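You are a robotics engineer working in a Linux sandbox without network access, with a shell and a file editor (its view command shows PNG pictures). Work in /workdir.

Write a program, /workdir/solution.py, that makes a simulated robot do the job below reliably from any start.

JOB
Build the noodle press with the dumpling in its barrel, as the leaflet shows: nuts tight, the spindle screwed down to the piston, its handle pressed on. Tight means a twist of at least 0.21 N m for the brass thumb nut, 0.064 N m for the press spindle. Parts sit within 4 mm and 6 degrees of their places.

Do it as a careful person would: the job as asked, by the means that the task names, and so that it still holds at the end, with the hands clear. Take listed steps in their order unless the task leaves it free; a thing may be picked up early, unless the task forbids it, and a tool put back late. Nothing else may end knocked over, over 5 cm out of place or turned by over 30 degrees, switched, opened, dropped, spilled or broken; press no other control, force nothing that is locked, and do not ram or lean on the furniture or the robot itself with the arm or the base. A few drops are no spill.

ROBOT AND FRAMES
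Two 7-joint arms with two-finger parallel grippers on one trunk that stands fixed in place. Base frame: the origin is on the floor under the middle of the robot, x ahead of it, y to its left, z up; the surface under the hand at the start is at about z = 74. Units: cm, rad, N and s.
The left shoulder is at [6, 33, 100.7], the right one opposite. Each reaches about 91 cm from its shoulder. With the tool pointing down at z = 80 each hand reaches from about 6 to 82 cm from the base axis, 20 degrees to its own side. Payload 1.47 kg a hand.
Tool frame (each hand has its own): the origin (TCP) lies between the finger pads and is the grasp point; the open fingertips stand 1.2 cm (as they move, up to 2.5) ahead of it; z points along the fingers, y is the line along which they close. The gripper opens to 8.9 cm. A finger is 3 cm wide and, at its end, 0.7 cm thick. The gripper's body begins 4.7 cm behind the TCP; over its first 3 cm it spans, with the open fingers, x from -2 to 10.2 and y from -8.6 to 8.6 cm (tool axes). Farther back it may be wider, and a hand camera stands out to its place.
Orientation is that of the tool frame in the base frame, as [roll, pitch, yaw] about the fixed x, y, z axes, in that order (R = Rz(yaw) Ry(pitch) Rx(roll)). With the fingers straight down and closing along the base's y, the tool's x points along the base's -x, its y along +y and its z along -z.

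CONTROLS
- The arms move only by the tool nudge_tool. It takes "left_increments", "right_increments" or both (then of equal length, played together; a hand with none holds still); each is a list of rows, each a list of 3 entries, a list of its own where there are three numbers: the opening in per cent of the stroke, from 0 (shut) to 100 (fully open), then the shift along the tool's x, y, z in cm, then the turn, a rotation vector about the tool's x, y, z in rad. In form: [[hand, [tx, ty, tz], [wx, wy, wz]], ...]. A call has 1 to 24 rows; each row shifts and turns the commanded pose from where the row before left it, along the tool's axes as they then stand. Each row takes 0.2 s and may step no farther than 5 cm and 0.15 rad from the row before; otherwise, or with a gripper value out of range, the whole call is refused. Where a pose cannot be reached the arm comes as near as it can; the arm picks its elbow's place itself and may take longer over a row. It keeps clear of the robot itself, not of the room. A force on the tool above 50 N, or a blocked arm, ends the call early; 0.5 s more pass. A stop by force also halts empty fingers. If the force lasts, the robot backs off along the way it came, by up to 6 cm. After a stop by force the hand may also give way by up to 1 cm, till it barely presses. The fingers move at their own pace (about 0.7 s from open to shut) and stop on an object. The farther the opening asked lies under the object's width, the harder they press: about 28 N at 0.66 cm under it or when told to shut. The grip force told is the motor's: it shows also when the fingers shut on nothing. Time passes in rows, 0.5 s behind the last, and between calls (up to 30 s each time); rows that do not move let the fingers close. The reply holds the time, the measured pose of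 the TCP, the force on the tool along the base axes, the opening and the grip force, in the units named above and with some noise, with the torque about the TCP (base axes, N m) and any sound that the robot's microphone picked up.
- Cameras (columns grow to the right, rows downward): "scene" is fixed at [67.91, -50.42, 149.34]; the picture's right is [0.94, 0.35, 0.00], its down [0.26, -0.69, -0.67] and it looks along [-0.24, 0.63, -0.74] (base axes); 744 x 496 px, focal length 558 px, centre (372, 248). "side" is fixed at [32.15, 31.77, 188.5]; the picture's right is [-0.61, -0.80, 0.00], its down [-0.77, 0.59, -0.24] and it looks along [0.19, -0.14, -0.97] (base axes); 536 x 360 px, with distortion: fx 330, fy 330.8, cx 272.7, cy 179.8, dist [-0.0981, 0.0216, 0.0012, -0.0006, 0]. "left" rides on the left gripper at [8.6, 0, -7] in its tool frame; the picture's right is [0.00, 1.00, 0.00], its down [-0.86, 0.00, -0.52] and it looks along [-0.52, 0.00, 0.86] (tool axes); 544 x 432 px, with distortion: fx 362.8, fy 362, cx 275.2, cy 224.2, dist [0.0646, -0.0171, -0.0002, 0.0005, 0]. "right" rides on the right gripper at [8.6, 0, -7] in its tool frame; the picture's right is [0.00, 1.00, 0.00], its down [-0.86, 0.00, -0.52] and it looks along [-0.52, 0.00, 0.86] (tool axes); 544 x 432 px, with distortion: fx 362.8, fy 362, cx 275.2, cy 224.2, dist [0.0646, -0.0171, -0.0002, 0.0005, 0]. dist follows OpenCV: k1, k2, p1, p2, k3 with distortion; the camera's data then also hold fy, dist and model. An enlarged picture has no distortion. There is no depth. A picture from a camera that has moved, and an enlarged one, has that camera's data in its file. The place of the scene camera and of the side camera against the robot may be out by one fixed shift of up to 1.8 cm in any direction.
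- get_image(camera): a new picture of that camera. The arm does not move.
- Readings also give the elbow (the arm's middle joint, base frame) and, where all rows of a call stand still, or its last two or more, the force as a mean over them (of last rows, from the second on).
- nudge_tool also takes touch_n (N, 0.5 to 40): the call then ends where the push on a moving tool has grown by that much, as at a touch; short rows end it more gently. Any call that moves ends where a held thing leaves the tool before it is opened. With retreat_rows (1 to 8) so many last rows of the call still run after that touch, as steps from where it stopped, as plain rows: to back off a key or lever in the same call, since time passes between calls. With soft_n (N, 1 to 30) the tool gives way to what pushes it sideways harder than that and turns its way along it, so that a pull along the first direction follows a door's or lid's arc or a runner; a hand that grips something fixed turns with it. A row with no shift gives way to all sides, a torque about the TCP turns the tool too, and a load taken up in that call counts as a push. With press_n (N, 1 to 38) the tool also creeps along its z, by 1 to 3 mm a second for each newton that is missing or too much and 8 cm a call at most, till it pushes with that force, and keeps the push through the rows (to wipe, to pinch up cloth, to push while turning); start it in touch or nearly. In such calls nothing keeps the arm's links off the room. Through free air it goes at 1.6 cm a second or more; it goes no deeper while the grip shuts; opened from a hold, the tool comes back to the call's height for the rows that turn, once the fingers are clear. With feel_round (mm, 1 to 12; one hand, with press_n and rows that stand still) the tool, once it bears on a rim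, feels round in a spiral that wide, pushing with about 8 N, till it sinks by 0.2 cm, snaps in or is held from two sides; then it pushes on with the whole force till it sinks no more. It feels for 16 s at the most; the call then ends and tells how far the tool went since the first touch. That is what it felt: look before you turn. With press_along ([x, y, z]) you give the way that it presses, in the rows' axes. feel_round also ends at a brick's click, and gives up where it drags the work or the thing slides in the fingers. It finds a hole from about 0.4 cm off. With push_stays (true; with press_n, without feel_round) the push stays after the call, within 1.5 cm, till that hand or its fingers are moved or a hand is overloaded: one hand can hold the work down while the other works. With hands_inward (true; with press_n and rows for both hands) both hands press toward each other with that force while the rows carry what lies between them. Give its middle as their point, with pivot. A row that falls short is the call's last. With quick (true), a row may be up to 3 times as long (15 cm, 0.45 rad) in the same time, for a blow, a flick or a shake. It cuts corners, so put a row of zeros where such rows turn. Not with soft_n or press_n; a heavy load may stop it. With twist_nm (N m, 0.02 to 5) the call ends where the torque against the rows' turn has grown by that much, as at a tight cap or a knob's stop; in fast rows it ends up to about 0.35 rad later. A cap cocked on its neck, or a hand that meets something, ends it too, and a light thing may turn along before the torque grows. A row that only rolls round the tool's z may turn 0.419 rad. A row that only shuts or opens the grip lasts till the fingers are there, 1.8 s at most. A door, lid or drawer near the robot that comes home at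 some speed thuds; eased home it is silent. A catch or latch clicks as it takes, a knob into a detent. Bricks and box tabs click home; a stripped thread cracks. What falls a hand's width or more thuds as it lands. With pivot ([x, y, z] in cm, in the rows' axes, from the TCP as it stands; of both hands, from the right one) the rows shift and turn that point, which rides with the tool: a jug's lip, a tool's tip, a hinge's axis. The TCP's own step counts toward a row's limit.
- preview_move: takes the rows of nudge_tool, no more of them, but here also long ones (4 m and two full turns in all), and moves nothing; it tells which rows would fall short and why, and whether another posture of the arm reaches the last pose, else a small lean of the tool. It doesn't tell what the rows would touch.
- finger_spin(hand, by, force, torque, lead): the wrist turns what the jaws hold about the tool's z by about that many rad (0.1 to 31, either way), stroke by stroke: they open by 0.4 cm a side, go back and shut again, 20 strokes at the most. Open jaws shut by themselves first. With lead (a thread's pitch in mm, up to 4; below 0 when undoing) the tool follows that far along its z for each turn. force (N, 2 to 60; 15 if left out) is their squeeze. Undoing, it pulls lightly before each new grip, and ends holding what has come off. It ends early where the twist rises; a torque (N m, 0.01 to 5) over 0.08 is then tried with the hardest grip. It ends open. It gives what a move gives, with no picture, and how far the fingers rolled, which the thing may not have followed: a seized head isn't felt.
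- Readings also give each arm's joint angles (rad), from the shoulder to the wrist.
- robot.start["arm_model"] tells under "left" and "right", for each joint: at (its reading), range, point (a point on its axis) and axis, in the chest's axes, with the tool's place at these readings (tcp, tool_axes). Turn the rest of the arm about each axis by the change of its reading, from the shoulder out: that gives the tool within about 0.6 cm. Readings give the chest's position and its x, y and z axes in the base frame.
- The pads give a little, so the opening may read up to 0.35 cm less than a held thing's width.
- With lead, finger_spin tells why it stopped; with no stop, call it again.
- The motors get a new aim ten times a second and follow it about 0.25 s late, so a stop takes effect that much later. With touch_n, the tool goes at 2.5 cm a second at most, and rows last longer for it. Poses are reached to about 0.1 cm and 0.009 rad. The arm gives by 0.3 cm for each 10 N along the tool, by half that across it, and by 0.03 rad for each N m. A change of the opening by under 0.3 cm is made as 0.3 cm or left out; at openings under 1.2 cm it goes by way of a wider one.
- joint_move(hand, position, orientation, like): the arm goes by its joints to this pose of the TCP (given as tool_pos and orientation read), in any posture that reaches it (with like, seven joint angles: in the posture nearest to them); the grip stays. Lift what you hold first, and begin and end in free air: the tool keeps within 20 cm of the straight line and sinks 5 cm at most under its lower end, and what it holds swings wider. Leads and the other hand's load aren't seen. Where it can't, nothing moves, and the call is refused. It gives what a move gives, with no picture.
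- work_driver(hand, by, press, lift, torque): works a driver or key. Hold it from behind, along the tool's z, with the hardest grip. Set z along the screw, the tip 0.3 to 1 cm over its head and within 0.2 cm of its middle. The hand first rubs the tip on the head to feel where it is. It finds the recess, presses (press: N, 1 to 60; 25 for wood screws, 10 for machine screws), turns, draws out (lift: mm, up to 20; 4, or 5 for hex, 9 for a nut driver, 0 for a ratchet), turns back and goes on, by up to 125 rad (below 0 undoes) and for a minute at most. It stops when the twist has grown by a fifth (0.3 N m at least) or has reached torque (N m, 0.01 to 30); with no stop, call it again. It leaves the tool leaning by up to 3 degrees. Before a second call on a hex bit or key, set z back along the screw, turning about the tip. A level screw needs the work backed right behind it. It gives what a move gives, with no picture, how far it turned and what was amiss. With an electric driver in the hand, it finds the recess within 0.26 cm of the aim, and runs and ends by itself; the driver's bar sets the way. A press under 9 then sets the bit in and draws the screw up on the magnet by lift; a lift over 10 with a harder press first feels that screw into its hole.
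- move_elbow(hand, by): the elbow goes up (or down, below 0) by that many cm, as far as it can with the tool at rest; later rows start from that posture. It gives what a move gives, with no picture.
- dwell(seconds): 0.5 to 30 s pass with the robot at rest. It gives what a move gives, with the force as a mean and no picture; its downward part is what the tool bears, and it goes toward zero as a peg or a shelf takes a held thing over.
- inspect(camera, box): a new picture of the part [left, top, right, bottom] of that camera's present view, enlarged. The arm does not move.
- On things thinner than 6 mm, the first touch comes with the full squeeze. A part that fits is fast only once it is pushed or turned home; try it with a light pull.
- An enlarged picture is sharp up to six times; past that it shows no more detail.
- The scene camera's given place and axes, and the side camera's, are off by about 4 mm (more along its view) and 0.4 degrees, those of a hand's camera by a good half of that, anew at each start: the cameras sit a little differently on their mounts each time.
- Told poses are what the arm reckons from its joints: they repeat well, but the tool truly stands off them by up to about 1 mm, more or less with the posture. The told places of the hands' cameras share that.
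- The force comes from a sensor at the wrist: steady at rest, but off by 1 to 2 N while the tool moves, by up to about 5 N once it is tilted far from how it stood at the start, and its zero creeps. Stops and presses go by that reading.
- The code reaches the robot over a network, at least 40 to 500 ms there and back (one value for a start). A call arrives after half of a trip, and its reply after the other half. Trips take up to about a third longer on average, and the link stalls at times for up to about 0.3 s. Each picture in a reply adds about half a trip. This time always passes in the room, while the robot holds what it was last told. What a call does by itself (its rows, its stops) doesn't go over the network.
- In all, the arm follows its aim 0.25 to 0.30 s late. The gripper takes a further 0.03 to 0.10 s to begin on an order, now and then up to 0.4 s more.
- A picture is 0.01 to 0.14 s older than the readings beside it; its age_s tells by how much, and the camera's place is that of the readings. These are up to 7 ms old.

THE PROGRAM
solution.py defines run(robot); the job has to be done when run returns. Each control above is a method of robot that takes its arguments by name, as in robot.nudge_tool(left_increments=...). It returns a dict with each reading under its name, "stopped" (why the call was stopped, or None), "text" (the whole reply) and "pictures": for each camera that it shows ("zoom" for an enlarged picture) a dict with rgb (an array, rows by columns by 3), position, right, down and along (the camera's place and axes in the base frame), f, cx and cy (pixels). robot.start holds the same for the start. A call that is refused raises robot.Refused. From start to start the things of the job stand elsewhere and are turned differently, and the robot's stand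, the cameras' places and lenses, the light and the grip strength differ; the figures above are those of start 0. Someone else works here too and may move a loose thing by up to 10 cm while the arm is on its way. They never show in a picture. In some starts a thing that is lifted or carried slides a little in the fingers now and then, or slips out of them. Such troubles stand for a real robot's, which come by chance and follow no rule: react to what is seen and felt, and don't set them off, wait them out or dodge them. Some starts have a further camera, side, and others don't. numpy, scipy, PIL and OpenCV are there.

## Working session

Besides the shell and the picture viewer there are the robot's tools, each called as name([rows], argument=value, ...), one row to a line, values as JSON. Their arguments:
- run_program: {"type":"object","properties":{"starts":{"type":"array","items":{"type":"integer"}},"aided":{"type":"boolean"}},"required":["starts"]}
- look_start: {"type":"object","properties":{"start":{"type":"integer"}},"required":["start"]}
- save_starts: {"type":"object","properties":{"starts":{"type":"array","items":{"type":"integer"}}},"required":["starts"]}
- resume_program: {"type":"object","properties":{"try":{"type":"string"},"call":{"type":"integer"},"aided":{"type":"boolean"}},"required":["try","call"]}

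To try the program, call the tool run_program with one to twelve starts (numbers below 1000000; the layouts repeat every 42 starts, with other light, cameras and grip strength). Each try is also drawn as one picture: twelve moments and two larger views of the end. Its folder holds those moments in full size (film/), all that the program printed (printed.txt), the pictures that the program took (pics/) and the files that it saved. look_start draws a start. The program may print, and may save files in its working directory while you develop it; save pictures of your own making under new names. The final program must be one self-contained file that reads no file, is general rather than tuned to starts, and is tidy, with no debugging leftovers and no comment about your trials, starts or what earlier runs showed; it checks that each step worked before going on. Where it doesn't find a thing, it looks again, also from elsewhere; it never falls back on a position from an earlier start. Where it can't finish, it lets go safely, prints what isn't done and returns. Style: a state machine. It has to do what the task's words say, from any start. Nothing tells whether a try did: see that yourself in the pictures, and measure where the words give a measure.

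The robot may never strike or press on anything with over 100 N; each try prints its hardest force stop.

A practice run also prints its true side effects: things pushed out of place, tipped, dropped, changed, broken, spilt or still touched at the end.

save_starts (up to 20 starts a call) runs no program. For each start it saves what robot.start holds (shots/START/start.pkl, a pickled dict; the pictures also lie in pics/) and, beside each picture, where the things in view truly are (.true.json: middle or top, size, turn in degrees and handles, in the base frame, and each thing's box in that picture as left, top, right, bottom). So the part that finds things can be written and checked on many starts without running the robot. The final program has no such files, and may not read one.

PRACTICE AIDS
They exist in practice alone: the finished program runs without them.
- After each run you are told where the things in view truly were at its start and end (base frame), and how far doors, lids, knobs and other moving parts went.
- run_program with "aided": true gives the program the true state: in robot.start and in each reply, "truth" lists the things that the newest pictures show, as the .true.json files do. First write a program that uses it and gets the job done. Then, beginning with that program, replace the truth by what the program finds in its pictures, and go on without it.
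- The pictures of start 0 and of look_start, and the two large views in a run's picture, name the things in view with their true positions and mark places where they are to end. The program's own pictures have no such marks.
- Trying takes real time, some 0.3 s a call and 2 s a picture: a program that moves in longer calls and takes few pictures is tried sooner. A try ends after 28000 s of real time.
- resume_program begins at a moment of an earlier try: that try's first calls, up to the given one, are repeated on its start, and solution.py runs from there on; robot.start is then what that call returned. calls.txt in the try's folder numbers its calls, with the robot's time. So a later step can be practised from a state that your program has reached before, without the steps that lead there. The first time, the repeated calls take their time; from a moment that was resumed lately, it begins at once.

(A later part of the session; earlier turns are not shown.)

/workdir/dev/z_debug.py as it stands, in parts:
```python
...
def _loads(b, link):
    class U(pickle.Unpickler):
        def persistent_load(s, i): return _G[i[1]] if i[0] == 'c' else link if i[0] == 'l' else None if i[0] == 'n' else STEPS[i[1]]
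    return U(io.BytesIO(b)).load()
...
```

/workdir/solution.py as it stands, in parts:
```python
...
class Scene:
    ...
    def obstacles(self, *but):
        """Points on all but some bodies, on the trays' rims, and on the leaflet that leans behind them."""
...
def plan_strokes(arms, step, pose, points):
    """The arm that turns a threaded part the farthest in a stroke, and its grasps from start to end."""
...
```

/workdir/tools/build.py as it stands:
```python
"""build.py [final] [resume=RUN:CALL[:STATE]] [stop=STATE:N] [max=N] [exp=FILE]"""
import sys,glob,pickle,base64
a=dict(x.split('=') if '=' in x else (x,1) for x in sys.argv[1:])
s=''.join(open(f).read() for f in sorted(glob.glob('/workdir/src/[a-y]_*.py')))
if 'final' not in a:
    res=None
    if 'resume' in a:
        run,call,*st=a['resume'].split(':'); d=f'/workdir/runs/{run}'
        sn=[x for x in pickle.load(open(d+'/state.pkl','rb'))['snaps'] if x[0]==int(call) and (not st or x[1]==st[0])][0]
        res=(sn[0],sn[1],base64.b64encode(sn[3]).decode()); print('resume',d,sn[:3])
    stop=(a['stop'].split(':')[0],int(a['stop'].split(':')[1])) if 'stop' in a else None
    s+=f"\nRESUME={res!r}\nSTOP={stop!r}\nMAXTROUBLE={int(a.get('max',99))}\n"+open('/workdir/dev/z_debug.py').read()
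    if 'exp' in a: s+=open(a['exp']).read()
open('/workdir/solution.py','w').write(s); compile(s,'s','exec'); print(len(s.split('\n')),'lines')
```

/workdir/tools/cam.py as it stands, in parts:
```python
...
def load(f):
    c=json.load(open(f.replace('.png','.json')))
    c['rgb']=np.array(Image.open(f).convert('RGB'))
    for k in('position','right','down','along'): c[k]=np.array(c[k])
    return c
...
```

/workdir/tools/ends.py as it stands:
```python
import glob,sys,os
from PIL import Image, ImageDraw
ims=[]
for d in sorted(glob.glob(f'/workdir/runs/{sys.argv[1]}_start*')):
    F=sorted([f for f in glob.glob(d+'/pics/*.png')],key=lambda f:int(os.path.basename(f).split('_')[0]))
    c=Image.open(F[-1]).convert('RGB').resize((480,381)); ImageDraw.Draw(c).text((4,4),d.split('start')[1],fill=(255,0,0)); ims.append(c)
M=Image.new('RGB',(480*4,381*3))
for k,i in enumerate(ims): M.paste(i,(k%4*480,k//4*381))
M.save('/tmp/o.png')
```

```bash
cd /workdir; ls runs/064_start160; cat runs/064_start160/printed.txt; wc -l runs/064_start160/calls.txt; tail -130 runs/064_start160/calls.txt | cut -c1-220; cat dev/z_debug.py; cat src/b_parts.py | sed -n 80,143p
```

```text
calls.txt
film
film.png
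pics
printed.txt
solution.py
dumpling: it is not where it was
nut: it does not get tight
nut: no hand can turn the nut
nut: no hand can turn the nut
nut: no hand can turn the nut
nut: no hand can turn the nut
nut: no hand can turn the nut
nut: no hand can turn the nut
nut: no hand can turn the nut
Not done: nut, nut, nut, spindle, handle
539 runs/064_start160/calls.txt
410 936.5 s nudge_tool
411 937.7 s nudge_tool
412 941.6 s nudge_tool
413 942.9 s nudge_tool
414 946.7 s nudge_tool
415 948.0 s nudge_tool
416 952.7 s nudge_tool
417 953.8 s nudge_tool
418 958.4 s nudge_tool
419 959.5 s nudge_tool
420 963.3 s nudge_tool
421 964.4 s nudge_tool
422 968.2 s nudge_tool
423 969.3 s nudge_tool
424 973.7 s nudge_tool
425 974.8 s nudge_tool
426 978.6 s nudge_tool
427 980.5 s nudge_tool
428 984.1 s nudge_tool
429 985.3 s nudge_tool
430 989.0 s nudge_tool
431 990.2 s nudge_tool
432 993.8 s nudge_tool
433 995.1 s nudge_tool
434 998.9 s nudge_tool
435 1000.0 s nudge_tool
436 1003.7 s nudge_tool
437 1005.0 s nudge_tool
438 1008.8 s nudge_tool
439 1010.0 s nudge_tool
440 1013.5 s nudge_tool
441 1014.9 s nudge_tool
442 1018.6 s nudge_tool
443 1019.8 s nudge_tool
444 1023.5 s nudge_tool
445 1025.2 s nudge_tool
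446 1028.9 s nudge_tool
447 1030.1 s nudge_tool
448 1034.4 s nudge_tool
449 1035.8 s nudge_tool
450 1039.5 s nudge_tool
451 1041.5 s nudge_tool
452 1045.1 s nudge_tool
453 1047.0 s nudge_tool
454 1052.3 s nudge_tool
455 1053.5 s nudge_tool
456 1057.4 s nudge_tool
457 1058.7 s nudge_tool
458 1062.5 s nudge_tool
459 1063.8 s nudge_tool
460 1068.4 s nudge_tool
461 1069.5 s nudge_tool
462 1074.2 s nudge_tool
463 1075.3 s nudge_tool
464 1079.1 s nudge_tool
465 1080.8 s nudge_tool
466 1086.5 s nudge_tool
467 1087.7 s nudge_tool
468 1091.4 s nudge_tool
469 1093.0 s nudge_tool
470 1096.8 s nudge_tool
471 1097.9 s nudge_tool
472 1101.5 s nudge_tool
473 1102.8 s nudge_tool
474 1108.2 s nudge_tool
475 1109.5 s nudge_tool
476 1113.9 s nudge_tool
477 1115.0 s nudge_tool
478 1118.8 s nudge_tool
479 1120.7 s nudge_tool
480 1124.3 s nudge_tool
481 1125.5 s nudge_tool
482 1129.3 s nudge_tool
483 1130.4 s nudge_tool
484 1134.0 s nudge_tool
485 1135.1 s nudge_tool
486 1140.1 s nudge_tool
487 1141.2 s nudge_tool
488 1144.8 s nudge_tool
489 1145.9 s nudge_tool
490 1149.7 s nudge_tool
491 1150.8 s nudge_tool
492 1155.1 s nudge_tool
493 1156.5 s nudge_tool
494 1160.3 s nudge_tool
495 1161.5 s nudge_tool
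496 1165.4 s nudge_tool
497 1166.8 s nudge_tool
498 1172.1 s nudge_tool
499 1173.2 s nudge_tool
500 1177.2 s nudge_tool
501 1178.3 s nudge_tool
502 1182.3 s nudge_tool
503 1184.2 s nudge_tool
504 1187.8 s nudge_tool
505 1188.9 s nudge_tool
506 1193.8 s nudge_tool
507 1195.0 s nudge_tool
508 1198.8 s nudge_tool
509 1200.6 s nudge_tool
510 1204.5 s nudge_tool
511 1205.6 s nudge_tool
512 1210.0 s nudge_tool
513 1211.3 s nudge_tool
514 1215.1 s nudge_tool
515 1216.4 s nudge_tool
516 1219.9 s nudge_tool
517 1221.9 s nudge_tool
518 1222.1 s get_image
519 1226.1 s nudge_tool
520 1226.3 s get_image
521 1228.4 s get_image
522 1229.9 s nudge_tool
523 1230.2 s get_image
524 1232.3 s get_image
525 1233.8 s nudge_tool
526 1234.0 s get_image
527 1236.1 s get_image
528 1237.6 s nudge_tool
529 1237.9 s get_image
530 1240.0 s get_image
531 1241.5 s nudge_tool
532 1241.7 s get_image
533 1243.8 s get_image
534 1245.3 s nudge_tool
535 1245.6 s get_image
536 1247.8 s get_image
537 1249.3 s nudge_tool
538 1249.5 s get_image
539 1256.0 s nudge_tool


# ======================= development wrapper =======================
import io, pickle, base64, time, traceback, zlib
np.set_printoptions(suppress=True, precision=2, linewidth=200)
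_G = globals()
class _P(pickle.Pickler):
    def persistent_id(s, o):
        if isinstance(o, type) and _G.get(o.__name__) is o and o is not Rotation: return ('c', o.__name__)
        if isinstance(o, Link): return ('l', 0)
        if isinstance(o, np.ndarray) and o.size > 200000: return ('n', 0)
        if isinstance(o, Step): return ('s', o.kind)
def _dumps(o):
    b = io.BytesIO(); _P(b).dump(o); return b.getvalue()
def _loads(b, link):
    class U(pickle.Unpickler):
        def persistent_load(s, i): return _G[i[1]] if i[0] == 'c' else link if i[0] == 'l' else None if i[0] == 'n' else STEPS[i[1]]
    return U(io.BytesIO(b)).load()
_D = dict(n=0, job=None, state=None, snaps=[], looks=[], log=None, pics=0, truth=[])
def _log(*a):
    if _D['log'] is None: _D['log'] = open('log.txt', 'w')
    print(*a, file=_D['log'], flush=True)
_call0 = Link.call
def _call(self, control, **k):
    try: r = _call0(self, control, **k)
    finally: _D['n'] += 1
    hand = k.get('hand') or k.get('camera') or ('left' if 'left_increments' in k else 'right' if 'right_increments' in k else (_D['job'].arm.hand if _D['job'].arm else 'left'))
    opts = {a: (np.round(b, 2).tolist() if not isinstance(b, (str, bool)) else b) for a, b in k.items() if 'incre' not in a and a not in ('hand', 'camera', 'press_along', 'like', 'orientation', 'position')}
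    rows = k.get(hand + '_increments')
    extra = [l for l in r['text'].split('\n') if not l.startswith(('clock', 'left_', 'right_', 'chest', 'left joints', 'right joints', 'picture'))]
    if hand in ('left', 'right'):
        g = lambda n: np.array(r[f'{hand}_{n}'])
        _log(f"   #{_D['n']} [{r['clock']:.1f}] {hand[0].upper()} {control[:5]} {len(rows) if rows else ''} {opts or ''} p{g('tool_pos')} f{g('ft_force')} t{g('ft_torque')} w{g('width')} g{g('gripper_force')} q{g('joint angles')[[2,3,6]]}", ' | '.join(extra)[:200] if control != 'get_image' else '')
    if control == 'get_image': _D['pics'] += 1; _D['truth'] = r.get('truth', [])
    return r
Link.call = _call
_look0 = Arm.look
def _look(self):
    v = _look0(self); job = _D['job']
    _D['looks'].append(dict(n=_D['n'], pic=_D['pics'], hand=self.hand, state=_D['state'].name, job=zlib.compress(_dumps(job)), p=self.pose.p, R=self.pose.R, width=self.width, truth=_D['truth']))
    if job.todo and _D['state'].name != 'SURVEY':
        for t in _D['truth']:
            if t['name'].endswith(job.step.kind) and job.part and norm(np.array(t['centre']) - job.part.middle) < 6:
                _log('      TRUE', t['name'], t['centre'], t['yaw'], t['tilt'], t['foot_top_z'])
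    return v
Arm.look = _look
_fit0 = fit
def fit(views, groups, reach, others=(), mount_play=np.zeros(6)):
    before = [g.bodies[0].pose for g in groups]
    x = _fit0(views, groups, reach, others, mount_play)
    if _D['state'].name not in ('SURVEY', 'SEARCH') and not _D.get('quiet'):
        for g, b in zip(groups, before):
            o = g.bodies[0]; l = likeness(views, g.bodies, others)
            _log(f"      fit {o.kind}{'+' if len(g.bodies) > 1 else ''} d{o.pose.p - b.p} r{rotvec(o.pose.R @ b.R.T) * 57.3} -> {o.pose.p} top {o.top} yaw {o.pose.yaw * 57.3:.1f} like {l if l is None else round(l, 2)}")
    return x
_track0 = track
def track(views, bodies, *a):
    b = bodies[0].pose; _D['quiet'] = True
    l = _track0(views, bodies, *a); _D['quiet'] = False; o = bodies[0]
    _log(f"      track {o.kind}{'+' if len(bodies) > 1 else ''} d{o.pose.p - b.p} r{rotvec(o.pose.R @ b.R.T) * 57.3} -> {o.pose.p} yaw {o.pose.yaw * 57.3:.1f} like {l:.2f}")
    if norm(o.pose.p - b.p) > 0.5: _log(f"  jump {o.kind} {o.pose.p - b.p} in {_D['state'].name} (call {_D['n']})")
    return l
_enter0 = Job.enter
def _save():
    pickle.dump(dict(snaps=_D['snaps'], looks=_D['looks']), open('state.pkl', 'wb'))
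def _enter(self, state):
    _D['state'] = state
    _D['snaps'].append((_D['n'], state.name, self.todo[0].kind if self.todo else '', zlib.compress(_dumps(self))))
    if STOP and state.name == STOP[0] and len(self.todo) <= STOP[1] and 'experiment' in _G: experiment(self); return State.END
    if STOP and state.name == STOP[0] and len(self.todo) <= STOP[1]: return State.FINISH if STOP[0] != 'FINISH' else State.END
    p = self.plan
    _log(f"{state.name} {self.todo[0].kind if self.todo else ''} call {_D['n']} t {self.link.reply['clock']:.0f}", f"{p.arm.hand} lean {p.take.lean} facing {p.take.facing*57.3:.0f}->{p.put.facing*57.3:.0f} {'relay' if p.spot else ''}" if state.name == 'REACH' else '')
    try:
        nxt = _enter0(self, state)
    except Trouble as e:
        _log('TROUBLE', e); print(f"  (call {_D['n']}, {state.name})"); _D['troubles'] = _D.get('troubles', 0) + 1
        if _D['troubles'] > MAXTROUBLE: return State.END
        raise
    finally:
        _save()
    if state.name == 'SURVEY':
        _log('mounts', [a.mount.round(3).tolist() for a in self.arms])
        for b in self.scene.loose + self.scene.press: _log('   ', b.kind, b.pose.p, round(b.pose.yaw * 57.3, 1))
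    if state.name == 'SEAT':
        _log(f'      gap {self.gap():.2f}')
        if _D['n'] - _D['snaps'][-1][0] > 5: print(f"  long seat {self.step.kind} (call {_D['n']})")
    return nxt
Job.enter = _enter
def run(robot):
    try:
        if RESUME:
            link = Link(robot); n, state, blob = RESUME
            job = _loads(zlib.decompress(base64.b64decode(blob)), link); _D['n'] = n; _D['job'] = job; _D['state'] = State[state]
            if 'experiment' in _G: return experiment(job)
            job.run(State[state])
        else:
            _D['job'] = job = Job(robot); job.run()
        print('clock', job.link.reply['clock'], 'calls', _D['n'], 'left to do', len(job.todo))
    except Exception:
        print(traceback.format_exc()); _log(traceback.format_exc())
    def is_toppled(self):
        return self.pose.tilt > 0.8


@dataclass
class Thread:
    home: float     # height of the part's underside above the table when it is tight
    pitch: float
    tight: float    # the least twist that it has to take


@dataclass
class Step:
    """One picture of the leaflet."""
    kind: str
    guide: str              # the part that it goes on or in
    seat: float             # height of its underside above the table where it is let go
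    entry: float            # how far it slides along its guide on the way there
    width: float            # between the pads
    opening: float          # of the fingers as they come and go
    tips: float             # height of the lowest fingertip above its underside
    leans: tuple = (0,)     # of the hand that holds it, in degrees
    pushes: tuple = (8, 8)  # the forces that seat it, tried in turn; none: it is left to slide in
    squeeze: float = 0.0    # the opening asked as the fingers close
    count: int = 1
    thread: Thread = None
    probes: tuple = ()      # flat spots beside its place, on which its lower end can be felt
    falls: tuple = ()       # the tilts, in degrees, at which it may lie after a fall

    @property
    def overlap(self):
        """How far the fingers reach down the part, and so how far it can slide in them."""
        return SHAPES[self.kind].height - self.tips

    @property
    def back(self):
        """How far along its axis the hand comes in on the part."""
        return self.overlap + 2.5

    @property
    def sag(self):
        """The extra room that is kept under a slim part, which may have slid unseen."""
        return 2.0 if self.kind in STANDS else 0.0


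LEAFLET = [
    Step("dish", "foot", 1.4, 0.6, 0.5, 1.6, 1.06, (1, -1), pushes=(4, 4)),
    Step("leg", "foot", 1.5, 1.7, 0.8, 5.5, 13.7, (0, 15, 30, 40), pushes=(4, 4, 14), count=3,
         probes=((0, 3, -0.1), (0, -3, -0.1))),
    Step("plate", "leg", 9.2, 12.2, 2.54, 3.5, 0.15),
    Step("cup", "plate", 9.2, 0.8, 6.04, 7.8, 1.15, (0, 15, -15), falls=(109, 180)),
    Step("barrel", "cup", 9.6, 2.0, 5.35, 7.3, 3.2, (0, 15, -15, 30)),
    Step("dumpling", "barrel", 14.2, 1.6, 4.2, 5.8, 1.8, (0, 15, -15, 30), pushes=(), squeeze=3.72,
         falls=(90,)),
    Step("piston", "barrel", 13.0, 2.8, 1.6, 3.5, 3.1, (0, 15, -15, 25), pushes=(3, 3), falls=(111,)),
    Step("sleeve", "leg", 10.0, 11.4, 1.58, 3.5, 5.3, (0, 15, 30, 40), count=3),
    Step("yoke", "leg", 19.5, 1.9, 3.38, 5.0, 0.95, (0, 8, -8)),
    Step("nut", "leg", 21.04, 0.4, 2.77, 4.4, 0.3, (0, 10, -10, 20), pushes=(4, 4), count=3,
         thread=Thread(20.3, 0.125, 0.21), falls=(90, 180)),
    Step("spindle", "yoke", 20.35, 1.15, 2.89, 4.6, 4.1, (0, 15, 30, 40), pushes=(4, 4),
         thread=Thread(18.2, 0.35, 0.064), probes=[polar(3.2, k * THIRD, -0.05) for k in range(3)]),
    Step("handle", "spindle", 25.5, 1.2, 2.2, 4.0, 0.9, (0, 10, -10, 20, -20), pushes=(19, 19)),
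]
STEPS = {step.kind: step for step in LEAFLET}
```

```bash
cd /workdir; grep -n "^SCREW\|^CHOOSE nut\|^CHOOSE spindle" runs/063_start151/log.txt; awk '/^SCREW nut call 347/{f=1} f{print; n++} n>125{exit}' runs/063_start151/log.txt | cut -c1-200 | grep -v "nudge 1  p" | head -80
```

```text
618:CHOOSE nut call 328 t 748 
653:SCREW nut call 347 t 783 
786:CHOOSE nut call 478 t 1119 
823:SCREW nut call 497 t 1150 
885:CHOOSE nut call 557 t 1276 
927:SCREW nut call 581 t 1325 
989:CHOOSE spindle call 641 t 1452 
1025:SCREW spindle call 661 t 1493 
SCREW nut call 347 t 783 
   #349 [790.0] L nudge 16  p[ 72.21   9.25 101.48] f[-0.4 -0.7  0. ] t[ 0.1  -0.05  0.01] w4.43 g0.1 q[0.02 0.83 0.97] 
   #350 [790.0] L get_i   p[ 72.21   9.25 101.48] f[-0.4 -0.7  0. ] t[ 0.1  -0.05  0.01] w4.43 g0.1 q[0.02 0.83 0.97] 
      track foot+ d[ 0.05 -0.04 -0.  ] r[ 0.   0.  -0.3] -> [66.35  9.96 74.  ] yaw -0.4 like 0.63
   #351 [793.8] L nudge 9 {'touch_n': 7} p[73.17  9.73 98.21] f[-0.5 -0.6  0.3] t[ 0.08 -0.06  0.01] w4.43 g0.0 q[0.02 0.9  0.97] 
   #353 [798.7] L nudge 15 {'twist_nm': 0.34} p[73.37 10.33 98.1 ] f[ 0.6 -1.   3.4] t[ 0.02  0.11 -0.02] w2.73 g27.9 q[ 0.47  0.81 -0.97] 
   #355 [803.6] L nudge 15  p[73.19  9.63 98.11] f[-0.4 -0.6  0.1] t[ 0.09 -0.07  0.01] w4.43 g0.0 q[-0.01  0.91  0.96] 
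   #357 [808.6] L nudge 15 {'twist_nm': 0.34} p[73.39 10.41 98.06] f[-0.2 -0.8  3.3] t[ 0.06  0.13 -0.03] w2.79 g28.1 q[ 0.5   0.81 -0.96] 
   #359 [813.6] L nudge 15  p[73.13  9.67 98.01] f[-0.3 -0.5 -0.4] t[ 0.09 -0.05  0.01] w4.41 g0.0 q[0.01 0.9  0.97] 
   #361 [818.5] L nudge 15 {'twist_nm': 0.34} p[73.39 10.4  98.01] f[-0.2 -0.2  3.1] t[-0.01  0.16 -0.04] w2.73 g27.9 q[ 0.47  0.8  -0.96] 
   #363 [823.3] L nudge 14  p[73.17  9.59 98.09] f[-0.2 -0.5  0.1] t[ 0.07 -0.03  0.02] w4.43 g0.0 q[-0.01  0.9   0.96] 
   #365 [828.6] L nudge 15 {'twist_nm': 0.34} p[73.36 10.41 98.02] f[-0.2  0.3  4.2] t[ 0.    0.15 -0.01] w2.79 g28.3 q[ 0.5   0.81 -0.96] 
   #367 [833.6] L nudge 15  p[73.12  9.63 97.95] f[-0.2 -0.5 -0.2] t[ 0.08 -0.05  0.02] w4.41 g0.1 q[0.01 0.91 0.97] 
   #369 [838.7] L nudge 15 {'twist_nm': 0.34} p[73.41 10.44 97.92] f[-1.4 -0.8  1.9] t[-0.05  0.25 -0.03] w2.73 g28.2 q[ 0.47  0.81 -0.97] 
   #371 [843.7] L nudge 15  p[73.13  9.59 97.98] f[-0.5 -0.5  0.3] t[ 0.06 -0.07  0.01] w4.43 g0.0 q[0.02 0.91 0.98] 
   #373 [849.7] L nudge 15 {'twist_nm': 0.34} p[73.4  10.37 97.91] f[0.1 0.3 3.1] t[ 0.02  0.09 -0.01] w2.79 g28.0 q[ 0.48  0.81 -0.96] 
   #375 [854.5] L nudge 14  p[73.16  9.6  97.91] f[-0.4 -0.9 -0.2] t[ 0.12 -0.06  0.02] w4.41 g0.0 q[0.   0.92 0.96] 
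   #377 [859.5] L nudge 15 {'twist_nm': 0.34} p[73.42 10.39 97.87] f[-1.  -0.3  2.6] t[ 0.04  0.11 -0.03] w2.73 g27.9 q[ 0.49  0.79 -0.96] 
   #379 [864.3] L nudge 14  p[73.11  9.72 97.91] f[-0.6 -1.  -0.3] t[ 0.14 -0.08  0.02] w4.43 g0.1 q[0.01 0.93 0.97] 
   #381 [869.5] L nudge 15 {'twist_nm': 0.34} p[73.34 10.4  97.91] f[ 0.  -0.3  3.9] t[0.04 0.11 0.01] w2.79 g27.4 q[ 0.47  0.82 -0.97] 
   #383 [874.5] L nudge 15  p[73.09  9.66 97.9 ] f[-0.3 -1.   0.4] t[ 0.13 -0.03  0.03] w4.41 g0.0 q[0.04 0.94 0.98] 
   #385 [880.2] L nudge 15 {'twist_nm': 0.34} p[73.42 10.38 97.86] f[-0.5 -0.4  2.6] t[0.02 0.12 0.  ] w2.73 g27.4 q[ 0.49  0.79 -0.96] 
   #387 [885.0] L nudge 14  p[73.13  9.64 97.8 ] f[-0.2 -1.1  0. ] t[ 0.15 -0.03  0.03] w4.43 g0.1 q[0.01 0.91 0.96] 
   #389 [890.1] L nudge 15 {'twist_nm': 0.34} p[73.42 10.41 97.78] f[-0.8 -0.4  3.1] t[ 0.07  0.16 -0.03] w2.79 g27.6 q[ 0.51  0.81 -0.96] 
   #391 [895.1] L nudge 15  p[73.1   9.7  97.77] f[-0.1 -0.8  0. ] t[ 0.12 -0.03  0.03] w4.41 g0.0 q[0.02 0.94 0.97] 
   #393 [900.2] L nudge 15 {'twist_nm': 0.34} p[73.47 10.39 97.77] f[-1.8  0.1  2.8] t[-0.04  0.14 -0.03] w2.73 g27.7 q[ 0.47  0.79 -0.96] 
   #395 [905.0] L nudge 14  p[73.13  9.62 97.77] f[-0.5 -0.6 -0.2] t[ 0.08 -0.09  0.01] w4.43 g0.0 q[0.03 0.91 0.97] 
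   #397 [910.6] L nudge 15 {'twist_nm': 0.34} p[73.44 10.48 97.7 ] f[-0.9 -0.7  2.5] t[0.07 0.14 0.01] w2.79 g27.9 q[ 0.49  0.81 -0.96] 
   #399 [915.4] L nudge 14  p[73.16  9.64 97.69] f[-0.5 -0.7 -0.1] t[ 0.11 -0.09  0.01] w4.41 g0.1 q[0.   0.92 0.97] 
   #401 [920.9] L nudge 15 {'twist_nm': 0.34} p[73.46 10.43 97.66] f[ 0.1 -0.1  2.5] t[0.08 0.04 0.  ] w2.69 g27.6 q[ 0.5   0.8  -0.96] 
   #403 [925.8] L nudge 15  p[73.14  9.7  97.7 ] f[-0.4 -0.9  0.1] t[ 0.12 -0.07  0.02] w4.43 g0.0 q[0.02 0.93 0.98] 
   #405 [930.9] L nudge 15 {'twist_nm': 0.34} p[73.4  10.44 97.64] f[0.5 0.  2.9] t[ 0.08  0.08 -0.01] w2.79 g28.0 q[ 0.48  0.82 -0.96] 
   #407 [935.7] L nudge 14  p[73.14  9.64 97.71] f[-0.7 -1.  -0.2] t[ 0.14 -0.12  0.02] w4.41 g0.0 q[0.04 0.92 0.97] 
   #409 [940.8] L nudge 15 {'twist_nm': 0.34} p[73.4  10.38 97.69] f[-1.5 -0.1  4.4] t[0.06 0.12 0.01] w2.73 g27.9 q[ 0.49  0.83 -0.95] 
   #411 [946.0] L nudge 14  p[73.22  9.71 97.45] f[-0.5 -0.7 -0.1] t[ 0.1  -0.09  0.02] w4.43 g0.0 q[0.   0.92 0.96] 
   #413 [951.2] L nudge 15 {'twist_nm': 0.34} p[73.41 10.35 97.37] f[-1.1 -0.8  0.9] t[ 0.09  0.12 -0.05] w2.79 g27.3 q[ 0.46  0.83 -0.96] 
   #415 [955.9] L nudge 14  p[73.11  9.66 97.62] f[-0.2 -0.5 -0.5] t[ 0.08 -0.06  0.02] w4.41 g0.1 q[-0.02  0.95  0.96] 
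   #417 [961.1] L nudge 15 {'twist_nm': 0.34} p[73.36 10.44 97.57] f[-0.9 -0.1  3.9] t[0.06 0.15 0.  ] w2.73 g27.8 q[ 0.48  0.83 -0.96] 
   #419 [966.1] L nudge 14  p[73.11  9.69 97.48] f[-0.3 -0.5 -0.3] t[ 0.11 -0.05  0.01] w4.43 g0.0 q[0.   0.92 0.96] 
   #421 [971.7] L nudge 15 {'twist_nm': 0.34} p[73.41 10.37 97.5 ] f[-1.1  0.   2.9] t[ 0.04  0.12 -0.03] w2.79 g27.8 q[ 0.46  0.82 -0.97] 
   #423 [976.8] L nudge 15  p[73.06  9.56 97.51] f[-0.3 -0.8 -0.6] t[ 0.11 -0.08  0.01] w4.41 g0.1 q[-0.02  0.94  0.96] 
   #425 [981.8] L nudge 15 {'twist_nm': 0.34} p[73.47 10.42 97.48] f[-0.8  0.1  3.2] t[0.01 0.2  0.  ] w2.73 g28.3 q[ 0.48  0.8  -0.96] 
   #427 [986.9] L nudge 15  p[73.17  9.62 97.47] f[-0.5 -0.9 -0.6] t[ 0.13 -0.1   0.01] w4.43 g0.0 q[-0.    0.9   0.96] 
   #429 [992.7] L nudge 15 {'twist_nm': 0.34} p[73.4  10.4  97.46] f[-0.9  0.1  3.7] t[-0.02  0.18  0.  ] w2.79 g27.8 q[ 0.46  0.84 -0.97] 
   #431 [998.2] L nudge 14  p[73.09  9.71 97.47] f[ 0.  -1.  -0.3] t[ 0.15 -0.01  0.03] w4.41 g0.0 q[0.02 0.93 0.97] 
   #433 [1004.2] L nudge 15 {'twist_nm': 0.34} p[73.36 10.33 97.44] f[-1.9  1.   4.5] t[0.04 0.05 0.09] w2.79 g27.9 q[ 0.47  0.85 -0.95] 
   #435 [1009.6] L nudge 14  p[73.17  9.67 97.16] f[-0.4 -1.2 -0.6] t[ 0.18 -0.08  0.02] w4.41 g0.1 q[-0.01  0.92  0.96] 
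   #437 [1015.0] L nudge 15 {'twist_nm': 0.34} p[73.4  10.32 97.29] f[-1.2 -1.4  0.4] t[-0.02  0.08  0.09] w2.79 g27.7 q[ 0.46  0.84 -0.97] 
   #439 [1019.7] L nudge 14  p[73.19  9.61 97.5 ] f[-0.3 -0.7 -0.4] t[ 0.12 -0.07  0.01] w4.41 g0.1 q[-0.03  0.92  0.95] 
   #441 [1024.9] L nudge 15 {'twist_nm': 0.34} p[73.39 10.23 97.35] f[-1.1 -2.2  0.3] t[-0.01  0.08  0.11] w2.79 g28.2 q[ 0.43  0.83 -0.97] 
   #443 [1029.8] L nudge 14  p[73.12  9.57 97.35] f[-0.3 -0.7 -0.4] t[ 0.12 -0.07  0.01] w4.41 g0.1 q[0.01 0.94 0.96] 
   #445 [1034.9] L nudge 15 {'twist_nm': 0.34} p[73.41 10.23 97.3 ] f[-1.6 -1.2  0.6] t[0.   0.1  0.13] w2.79 g28.1 q[ 0.46  0.83 -0.96] 
   #447 [1039.9] L nudge 14  p[73.17  9.56 97.4 ] f[-0.5 -0.7 -0.2] t[ 0.11 -0.07  0.01] w4.41 g0.0 q[-0.02  0.9   0.95] 
   #449 [1045.0] L nudge 15 {'twist_nm': 0.34} p[73.42 10.18 97.26] f[-1.6 -1.4  0.8] t[0.   0.06 0.12] w2.79 g27.8 q[ 0.45  0.84 -0.98] 
   #451 [1050.0] L nudge 15  p[73.1   9.63 97.42] f[-0.4 -0.6 -0.3] t[ 0.1  -0.07  0.01] w4.41 g0.0 q[0.   0.92 0.96] 
   #453 [1057.1] L nudge 15 {'twist_nm': 0.34} p[73.42 10.25 97.28] f[-1.7 -1.3  0.8] t[-0.02  0.24  0.12] w2.79 g27.7 q[ 0.46  0.81 -0.97] 
   #455 [1062.2] L nudge 15  p[73.13  9.64 97.41] f[-0.3 -0.9 -0.4] t[ 0.12 -0.06  0.01] w4.41 g0.1 q[-0.02  0.94  0.96] 
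   #457 [1067.3] L nudge 15 {'twist_nm': 0.34} p[73.38 10.33 97.25] f[-1.7 -1.5  0.7] t[0.02 0.09 0.15] w2.79 g27.6 q[ 0.44  0.83 -0.98] 
   #459 [1072.4] L nudge 15  p[73.13  9.58 97.35] f[-0.4 -0.7 -0.3] t[ 0.11 -0.07  0.01] w4.41 g0.1 q[0.01 0.9  0.96] 
   #461 [1078.0] L nudge 15 {'twist_nm': 0.34} p[73.38 10.27 97.25] f[-1.1 -0.9  0.6] t[-0.02  0.09  0.14] w2.79 g27.6 q[ 0.47  0.84 -0.97] 
   #463 [1082.9] L nudge 15  p[73.13  9.6  97.31] f[-0.1 -0.8 -0.2] t[ 0.12 -0.03  0.01] w4.41 g0.0 q[-0.02  0.93  0.96] 
   #465 [1088.1] L nudge 15 {'twist_nm': 0.34} p[73.39 10.24 97.32] f[-0.9 -1.7  0.6] t[-0.03  0.22  0.09] w2.79 g28.1 q[ 0.45  0.86 -0.97] 
   #467 [1092.8] L nudge 14  p[73.06  9.66 97.3 ] f[-0.2 -0.7 -0.5] t[ 0.11 -0.05 -0.01] w4.41 g0.1 q[0.   0.94 0.96] 
   #469 [1097.8] L nudge 15 {'twist_nm': 0.34} p[73.41 10.27 97.29] f[-3.  -1.1  0.5] t[-0.02  0.14  0.18] w2.79 g27.6 q[ 0.46  0.82 -0.97] 
   #471 [1102.9] L nudge 15  p[73.07  9.57 97.41] f[-0.2 -0.6 -0.3] t[ 0.09 -0.05  0.01] w4.41 g0.1 q[-0.02  0.93  0.96] 
```

```bash
cd /workdir; python3 tools/ends.py 064; echo done
```

```text
done
```

View /tmp/o.png

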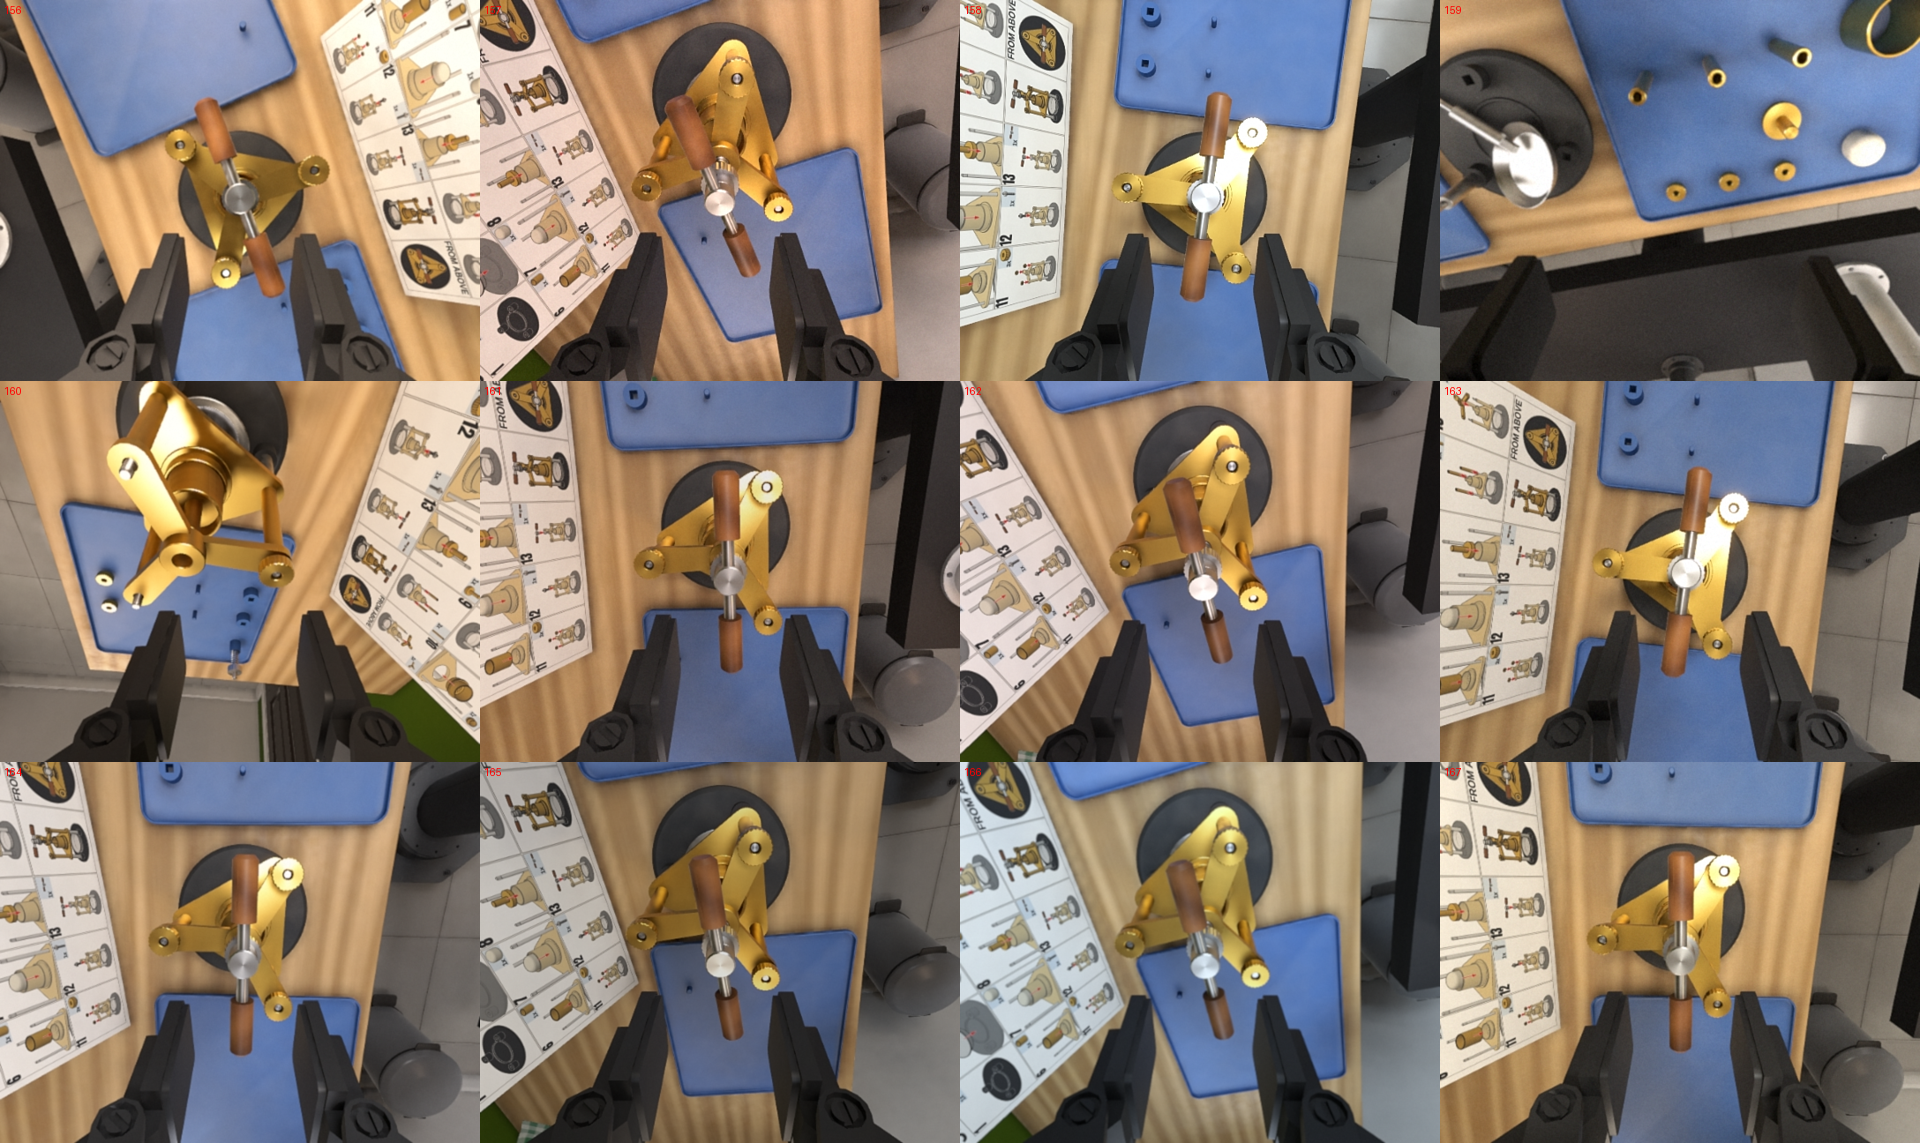

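```bash
cd /workdir; sed -n 779,786p runs/063_start151/log.txt | cut -c1-260; echo; sed -n 866,885p runs/063_start151/log.txt | cut -c1-260;  echo; sed -n 1070,1100p runs/063_start151/log.txt | cut -c1-260
```

```text
   #472 [1104.2] L nudge 1  p[73.05  9.68 97.42] f[-2.4  0.8  0.1] t[ 0.1  -0.05  0.05] w2.73 g27.9 q[-0.02  0.93  0.96] 
   #473 [1109.6] L nudge 15 {'twist_nm': 0.34} p[73.33 10.25 97.27] f[-1.  -1.2  0.2] t[ 0.02  0.03 -0.1 ] w2.75 g27.4 q[ 0.46  0.98 -0.77] stopped in row 15 (left hand): the torque grew by the amount asked; the commanded pose is now the measured one
   #474 [1110.8] L nudge 1  p[73.34 10.26 97.28] f[ 0.4 -0.1  0.1] t[ 0.01  0.06 -0.02] w4.37 g0.1 q[ 0.46  0.98 -0.77] 
   #475 [1114.2] L nudge 13  p[73.17  9.59 97.42] f[-0.6 -1.  -0.2] t[ 0.14 -0.1   0.01] w4.37 g0.1 q[0.   0.92 0.96] 
   #476 [1115.5] L nudge 1  p[73.14  9.74 97.41] f[-2.1  0.9  0. ] t[ 0.08 -0.01  0.04] w2.73 g27.5 q[0.   0.92 0.96] 
   #477 [1116.5] L nudge 1  p[73.13  9.77 97.41] f[-0.4  0.1 -0.6] t[ 0.11 -0.09  0.36] w2.75 g27.6 q[0.02 0.98 0.88] 
   #478 [1118.7] L nudge 6  p[ 72.32   9.33 100.8 ] f[-0.1 -0.7 -0.6] t[ 0.11 -0.05  0.01] w4.37 g0.0 q[0.02 0.91 0.86] 
CHOOSE nut call 478 t 1119 

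   #539 [1240.7] L nudge 1  p[62.78 16.23 97.29] f[ 0.  -0.8  0.7] t[ 0.09 -0.01 -0.01] w2.73 g28.0 q[0.1  1.47 2.66] 
   #540 [1241.7] L nudge 1  p[62.78 16.23 97.29] f[-0.8 -0.4  3.6] t[ 0.1   0.06 -0.01] w2.73 g28.1 q[0.1  1.47 2.66] 
   #541 [1247.4] L nudge 24 {'twist_nm': 0.34} p[62.8  16.22 97.22] f[ 0.3 -2.7  3.6] t[0.08 0.16 0.01] w2.73 g27.9 q[ 0.56  1.47 -0.29] 
   #542 [1251.6] L nudge 17 {'twist_nm': 0.34} p[62.78 16.24 97.17] f[-2.6 -1.6  3.5] t[ 0.04 -0.01  0.01] w2.73 g27.8 q[ 0.93  1.46 -2.33] 
   #543 [1253.2] L nudge 1  p[62.77 16.26 97.17] f[-0.1 -0.6  0.5] t[ 0.1  -0.03 -0.01] w4.43 g0.1 q[ 0.93  1.46 -2.33] 
   #544 [1256.8] L nudge 14  p[62.8  16.31 97.04] f[ 0.3 -0.4  0.5] t[ 0.06  0.03 -0.01] w4.43 g0.1 q[0.06 1.48 2.66] 
   #545 [1257.8] L nudge 1  p[62.82 16.17 97.13] f[ 0.2 -1.   0.8] t[ 0.15  0.01 -0.02] w4.43 g0.0 q[0.06 1.48 2.65] 
   #546 [1259.0] L nudge 1  p[62.83 16.2  97.12] f[-0.3 -0.8  0.5] t[ 0.11 -0.04  0.  ] w2.73 g27.8 q[0.06 1.48 2.65] 
   #547 [1260.0] L nudge 1  p[62.83 16.2  97.12] f[-0.6 -0.7  2.4] t[0.11 0.   0.  ] w2.73 g27.6 q[0.06 1.48 2.65] 
   #548 [1264.2] L nudge 24 {'twist_nm': 0.34} p[62.72 16.15 97.08] f[ 0.6 -0.5  1.2] t[ 0.08  0.05 -0.2 ] w2.73 g28.4 q[0.29 1.48 1.35] stopped in row 12 (left hand): the torque grew by the amount asked; the commanded pose is now the measured one
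   #549 [1265.4] L nudge 1  p[62.71 16.15 97.07] f[ 0.4 -0.9  0.4] t[ 0.13  0.05 -0.02] w4.43 g0.1 q[0.28 1.48 1.36] 
   #550 [1267.0] L nudge 4  p[62.71 16.13 97.06] f[ 0.4 -0.6  0.3] t[ 0.08  0.06 -0.01] w4.43 g0.1 q[0.07 1.47 2.66] 
   #551 [1268.0] L nudge 1  p[62.93 16.26 97.12] f[ 0.4 -0.7  0.2] t[ 0.1   0.05 -0.02] w4.43 g0.0 q[0.07 1.48 2.65] 
   #552 [1269.4] L nudge 1  p[62.78 16.16 97.08] f[-2.2 -1.9  0.9] t[ 0.1   0.03 -0.02] w2.79 g28.3 q[0.07 1.49 2.65] 
   #553 [1270.4] L nudge 1  p[62.78 16.17 97.08] f[-1.3 -2.8  0.4] t[0.08 0.04 0.17] w2.79 g27.6 q[0.08 1.49 2.56] 
   #554 [1271.3] L nudge 1  p[62.76 16.2  97.08] f[-1.5 -2.4  0.4] t[0.03 0.04 0.11] w2.75 g27.9 q[0.1  1.49 2.46] 
   #555 [1272.3] L nudge 1  p[62.76 16.2  97.08] f[-2.3 -2.   0.5] t[0.11 0.07 0.23] w2.73 g27.7 q[0.11 1.48 2.37] 
   #556 [1273.3] L nudge 1  p[62.75 16.21 97.08] f[-2.7 -1.9  0.8] t[0.08 0.06 0.35] w2.73 g27.6 q[0.12 1.48 2.28] 
   #557 [1275.5] L nudge 6  p[ 62.84  16.32 100.71] f[ 0.2 -0.6  0.2] t[ 0.09  0.02 -0.02] w4.43 g0.1 q[0.12 1.39 2.26] 
CHOOSE nut call 557 t 1276 

   #705 [1599.4] L nudge 1  p[ 66.31   9.97 100.16] f[-1.7 -0.2 -2.7] t[ 0.02 -0.11 -0.01] w2.92 g28.1 q[0.27 1.2  0.34] 
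   #706 [1601.4] L nudge 1  p[ 66.3   10.01 100.23] f[-0.5  0.1  0.9] t[-0.01 -0.08 -0.01] w4.64 g0.0 q[0.27 1.2  0.34] 
   #707 [1603.7] L nudge 7  p[ 66.33  10.01 100.17] f[-0.6 -0.1  0.8] t[ 0.02 -0.09 -0.02] w4.64 g0.1 q[0.1  1.1  1.21] 
   #708 [1605.1] L nudge 1  p[ 66.34  10.02 100.16] f[-0.4 -0.3  0.9] t[ 0.03 -0.09 -0.03] w2.88 g27.6 q[0.1  1.1  1.21] 
   #709 [1609.6] L nudge 19 {'twist_nm': 0.19} p[66.29  9.92 99.97] f[ 0.4 -3.6  1.2] t[ 0.05 -0.08 -0.02] w2.88 g28.0 q[ 0.5  1.1 -1.1] 
   #710 [1610.8] L nudge 1  p[ 66.34  10.06 100.06] f[-0.3  0.1  1.3] t[ 0.02 -0.06 -0.01] w4.6 g0.1 q[ 0.5   1.1  -1.11] 
   #711 [1615.4] L nudge 19  p[ 66.36  10.09 100.03] f[-0.4 -0.2  1.1] t[ 0.03 -0.06 -0.01] w4.6 g0.0 q[0.1  1.1  1.22] 
   #712 [1617.5] L nudge 1  p[ 66.37  10.07 100.06] f[-0.4 -0.2  1. ] t[ 0.01 -0.07 -0.01] w2.96 g27.6 q[0.1  1.1  1.22] 
   #713 [1622.1] L nudge 19 {'twist_nm': 0.19} p[66.28  9.89 99.89] f[-1.6 -1.6  1.3] t[-0.05 -0.1   0.  ] w2.96 g27.7 q[ 0.5   1.11 -1.1 ] 
   #714 [1623.2] L nudge 1  p[66.35 10.   99.86] f[-0.3  0.3  1.2] t[-0.02 -0.07  0.  ] w4.56 g0.0 q[ 0.5   1.09 -1.1 ] 
   #715 [1627.6] L nudge 18  p[66.32  9.96 99.96] f[-0.5 -0.1  0.9] t[ 0.02 -0.08 -0.02] w4.56 g0.0 q[0.11 1.11 1.22] 
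   #716 [1628.8] L nudge 1  p[66.32 10.01 99.95] f[-0.3 -0.3  1.1] t[ 0.02 -0.09 -0.02] w2.88 g27.9 q[0.11 1.11 1.21] 
   #717 [1634.0] L nudge 19 {'twist_nm': 0.19} p[66.31  9.92 99.75] f[-3.3 -2.   2.2] t[ 0.02 -0.07  0.01] w2.88 g28.1 q[ 0.5  1.1 -1.1] 
   #718 [1635.6] L nudge 1  p[66.3   9.92 99.75] f[-0.4  0.1  1.4] t[ 0.   -0.06  0.  ] w4.6 g0.0 q[ 0.5   1.1  -1.11] 
   #719 [1640.1] L nudge 19  p[66.39 10.18 99.79] f[-0.9 -0.1  0.7] t[ 0.02 -0.13 -0.02] w4.6 g0.0 q[0.06 1.11 1.21] 
   #720 [1641.5] L nudge 1  p[66.43 10.13 99.79] f[ 0.9 -0.9  1.2] t[-0.02 -0.08 -0.02] w2.96 g27.5 q[0.06 1.11 1.21] 
   #721 [1646.1] L nudge 19 {'twist_nm': 0.19} p[66.27  9.78 99.62] f[ 0.3 -4.4  1. ] t[-0.17 -0.22  0.01] w2.96 g28.0 q[ 0.47  1.11 -1.11] 
   #722 [1647.7] L nudge 1  p[66.26  9.77 99.62] f[-0.2  0.1  1. ] t[ 0.   -0.04  0.  ] w4.56 g0.2 q[ 0.47  1.11 -1.11] 
   #723 [1652.1] L nudge 18  p[66.37 10.42 99.73] f[-1.   0.   0.8] t[-0.01 -0.15 -0.03] w4.56 g0.2 q[0.03 1.12 1.19] 
   #724 [1653.0] L nudge 1  p[66.36  9.94 99.67] f[-0.6  0.   0.9] t[ 0.   -0.09 -0.01] w4.56 g0.0 q[0.03 1.11 1.2 ] 
   #725 [1654.4] L nudge 1  p[66.29  9.97 99.68] f[-3.5  1.7  1.4] t[-0.04 -0.1  -0.02] w2.88 g28.1 q[0.03 1.11 1.2 ] 
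   #726 [1655.6] L nudge 19 {'twist_nm': 0.19} p[66.28  9.98 99.68] f[-1.5  0.6  1.2] t[-0.02 -0.12 -0.01] w2.88 g28.0 q[0.03 1.11 1.2 ] stopped in row 3 (left hand): the torque grew by the amount asked; the commanded pose is now the measured one
   #727 [1656.7] L nudge 1  p[66.28  9.98 99.68] f[-0.6 -0.2  0.9] t[ 0.02 -0.09 -0.01] w4.6 g0.0 q[0.03 1.12 1.2 ] 
   #728 [1657.7] L nudge 1  p[66.37  9.96 99.64] f[-0.8 -0.2  0.6] t[ 0.02 -0.13 -0.01] w4.6 g0.1 q[0.03 1.13 1.19] 
   #729 [1659.1] L nudge 1  p[66.34 10.   99.65] f[-2.3  0.8  0.9] t[ 0.01 -0.13 -0.01] w2.88 g28.4 q[0.03 1.13 1.19] 
   #730 [1660.1] L nudge 1  p[66.35 10.   99.64] f[-2.8  1.4  0.9] t[ 0.01 -0.13  0.02] w2.88 g28.0 q[0.05 1.14 1.1 ] 
   #731 [1661.0] L nudge 1  p[66.35  9.99 99.64] f[-1.4  0.5  0.7] t[ 0.01 -0.13  0.05] w2.88 g27.4 q[0.07 1.16 1.  ] 
   #732 [1662.0] L nudge 1  p[66.35  9.99 99.63] f[-0.5 -0.5  0.9] t[ 0.04 -0.08  0.06] w2.88 g28.1 q[0.08 1.17 0.91] 
   #733 [1663.0] L nudge 1  p[66.35  9.99 99.62] f[-0.3 -0.3  1. ] t[ 0.01 -0.07  0.08] w2.88 g27.4 q[0.1  1.19 0.81] 
   #734 [1664.0] L nudge 1  p[66.36  9.98 99.61] f[-0.4 -0.9  0.8] t[ 0.02 -0.09  0.1 ] w2.88 g27.2 q[0.12 1.2  0.71] 
   #735 [1664.9] L nudge 1  p[66.42  9.99 99.61] f[ 1.8 -1.1  0.8] t[ 0.   -0.1   0.56] w2.92 g28.3 q[0.13 1.2  0.63] 
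```

```bash
cd /workdir; cat tools/ed.py | head -40; ls tools; python3 tools/build.py >/dev/null; cat > /tmp/chk.py <<'EOF'
import sys, pickle, zlib, importlib.util, numpy as np
spec = importlib.util.spec_from_file_location('sol', '/workdir/solution.py'); S = importlib.util.module_from_spec(spec); sys.modules['sol'] = S; spec.loader.exec_module(S)
d = pickle.load(open('/workdir/runs/063_start151/state.pkl', 'rb'))
class L: reply = {}
for n, st, kind, blob in d['snaps']:
    if st == 'SCREW':
        job = S._loads(zlib.decompress(blob), L())
        part, step = job.part, job.step
        for drop in (0, 0.3, 0.55, step.seat - step.thread.home):
            try:
                arm, run = S.plan_strokes(job.arms, step, part.pose + -drop * S.UP, job.scene.obstacles(part))
                print(n, kind, round(drop, 2), arm.hand, run[0].lean, len(run))
            except S.Trouble as e: print(n, kind, round(drop, 2), e)
EOF
python3 /tmp/chk.py; cp /tmp/final_064.py solution.py
```

```text
s=path=None
def edit(p):
    global s,path
    if path: save()
    path='/workdir/src/'+p; s=open(path).read()
def save(): open(path,'w').write(s)
def rep(a,b):
    global s
    assert s.count(a)==1,(s.count(a),a)
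    s=s.replace(a,b)
def between(a,b,new):
    global s
    assert s.count(a)==1,(s.count(a),a)
    i=s.index(a); j=s.index(b,i); s=s[:i]+new+s[j:]
build.py
cam.py
close_eval.py
close_sets.py
dry.py
dump.py
ed.py
ends.py
ex45.py
ex46.py
ex47.py
kin.py
lay.py
legs.py
lg.sh
log.sh
mont.py
plan42.py
rings.py
seats.py
sock.py
vis.py
347 nut 0 left 15 8
347 nut 0.3 left 15 8
347 nut 0.55 left 10 6
347 nut 0.74 no hand can turn the nut
497 nut 0 left 0 21
497 nut 0.3 left 0 21
497 nut 0.55 left 0 21
497 nut 0.74 left 5 9
581 nut 0 left 0 21
581 nut 0.3 left 0 21
581 nut 0.55 left 0 21
581 nut 0.74 left 5 9
661 spindle 0 left 5 10
661 spindle 0.3 left 5 10
661 spindle 0.55 left 5 11
661 spindle 2.15 left 0 21
```

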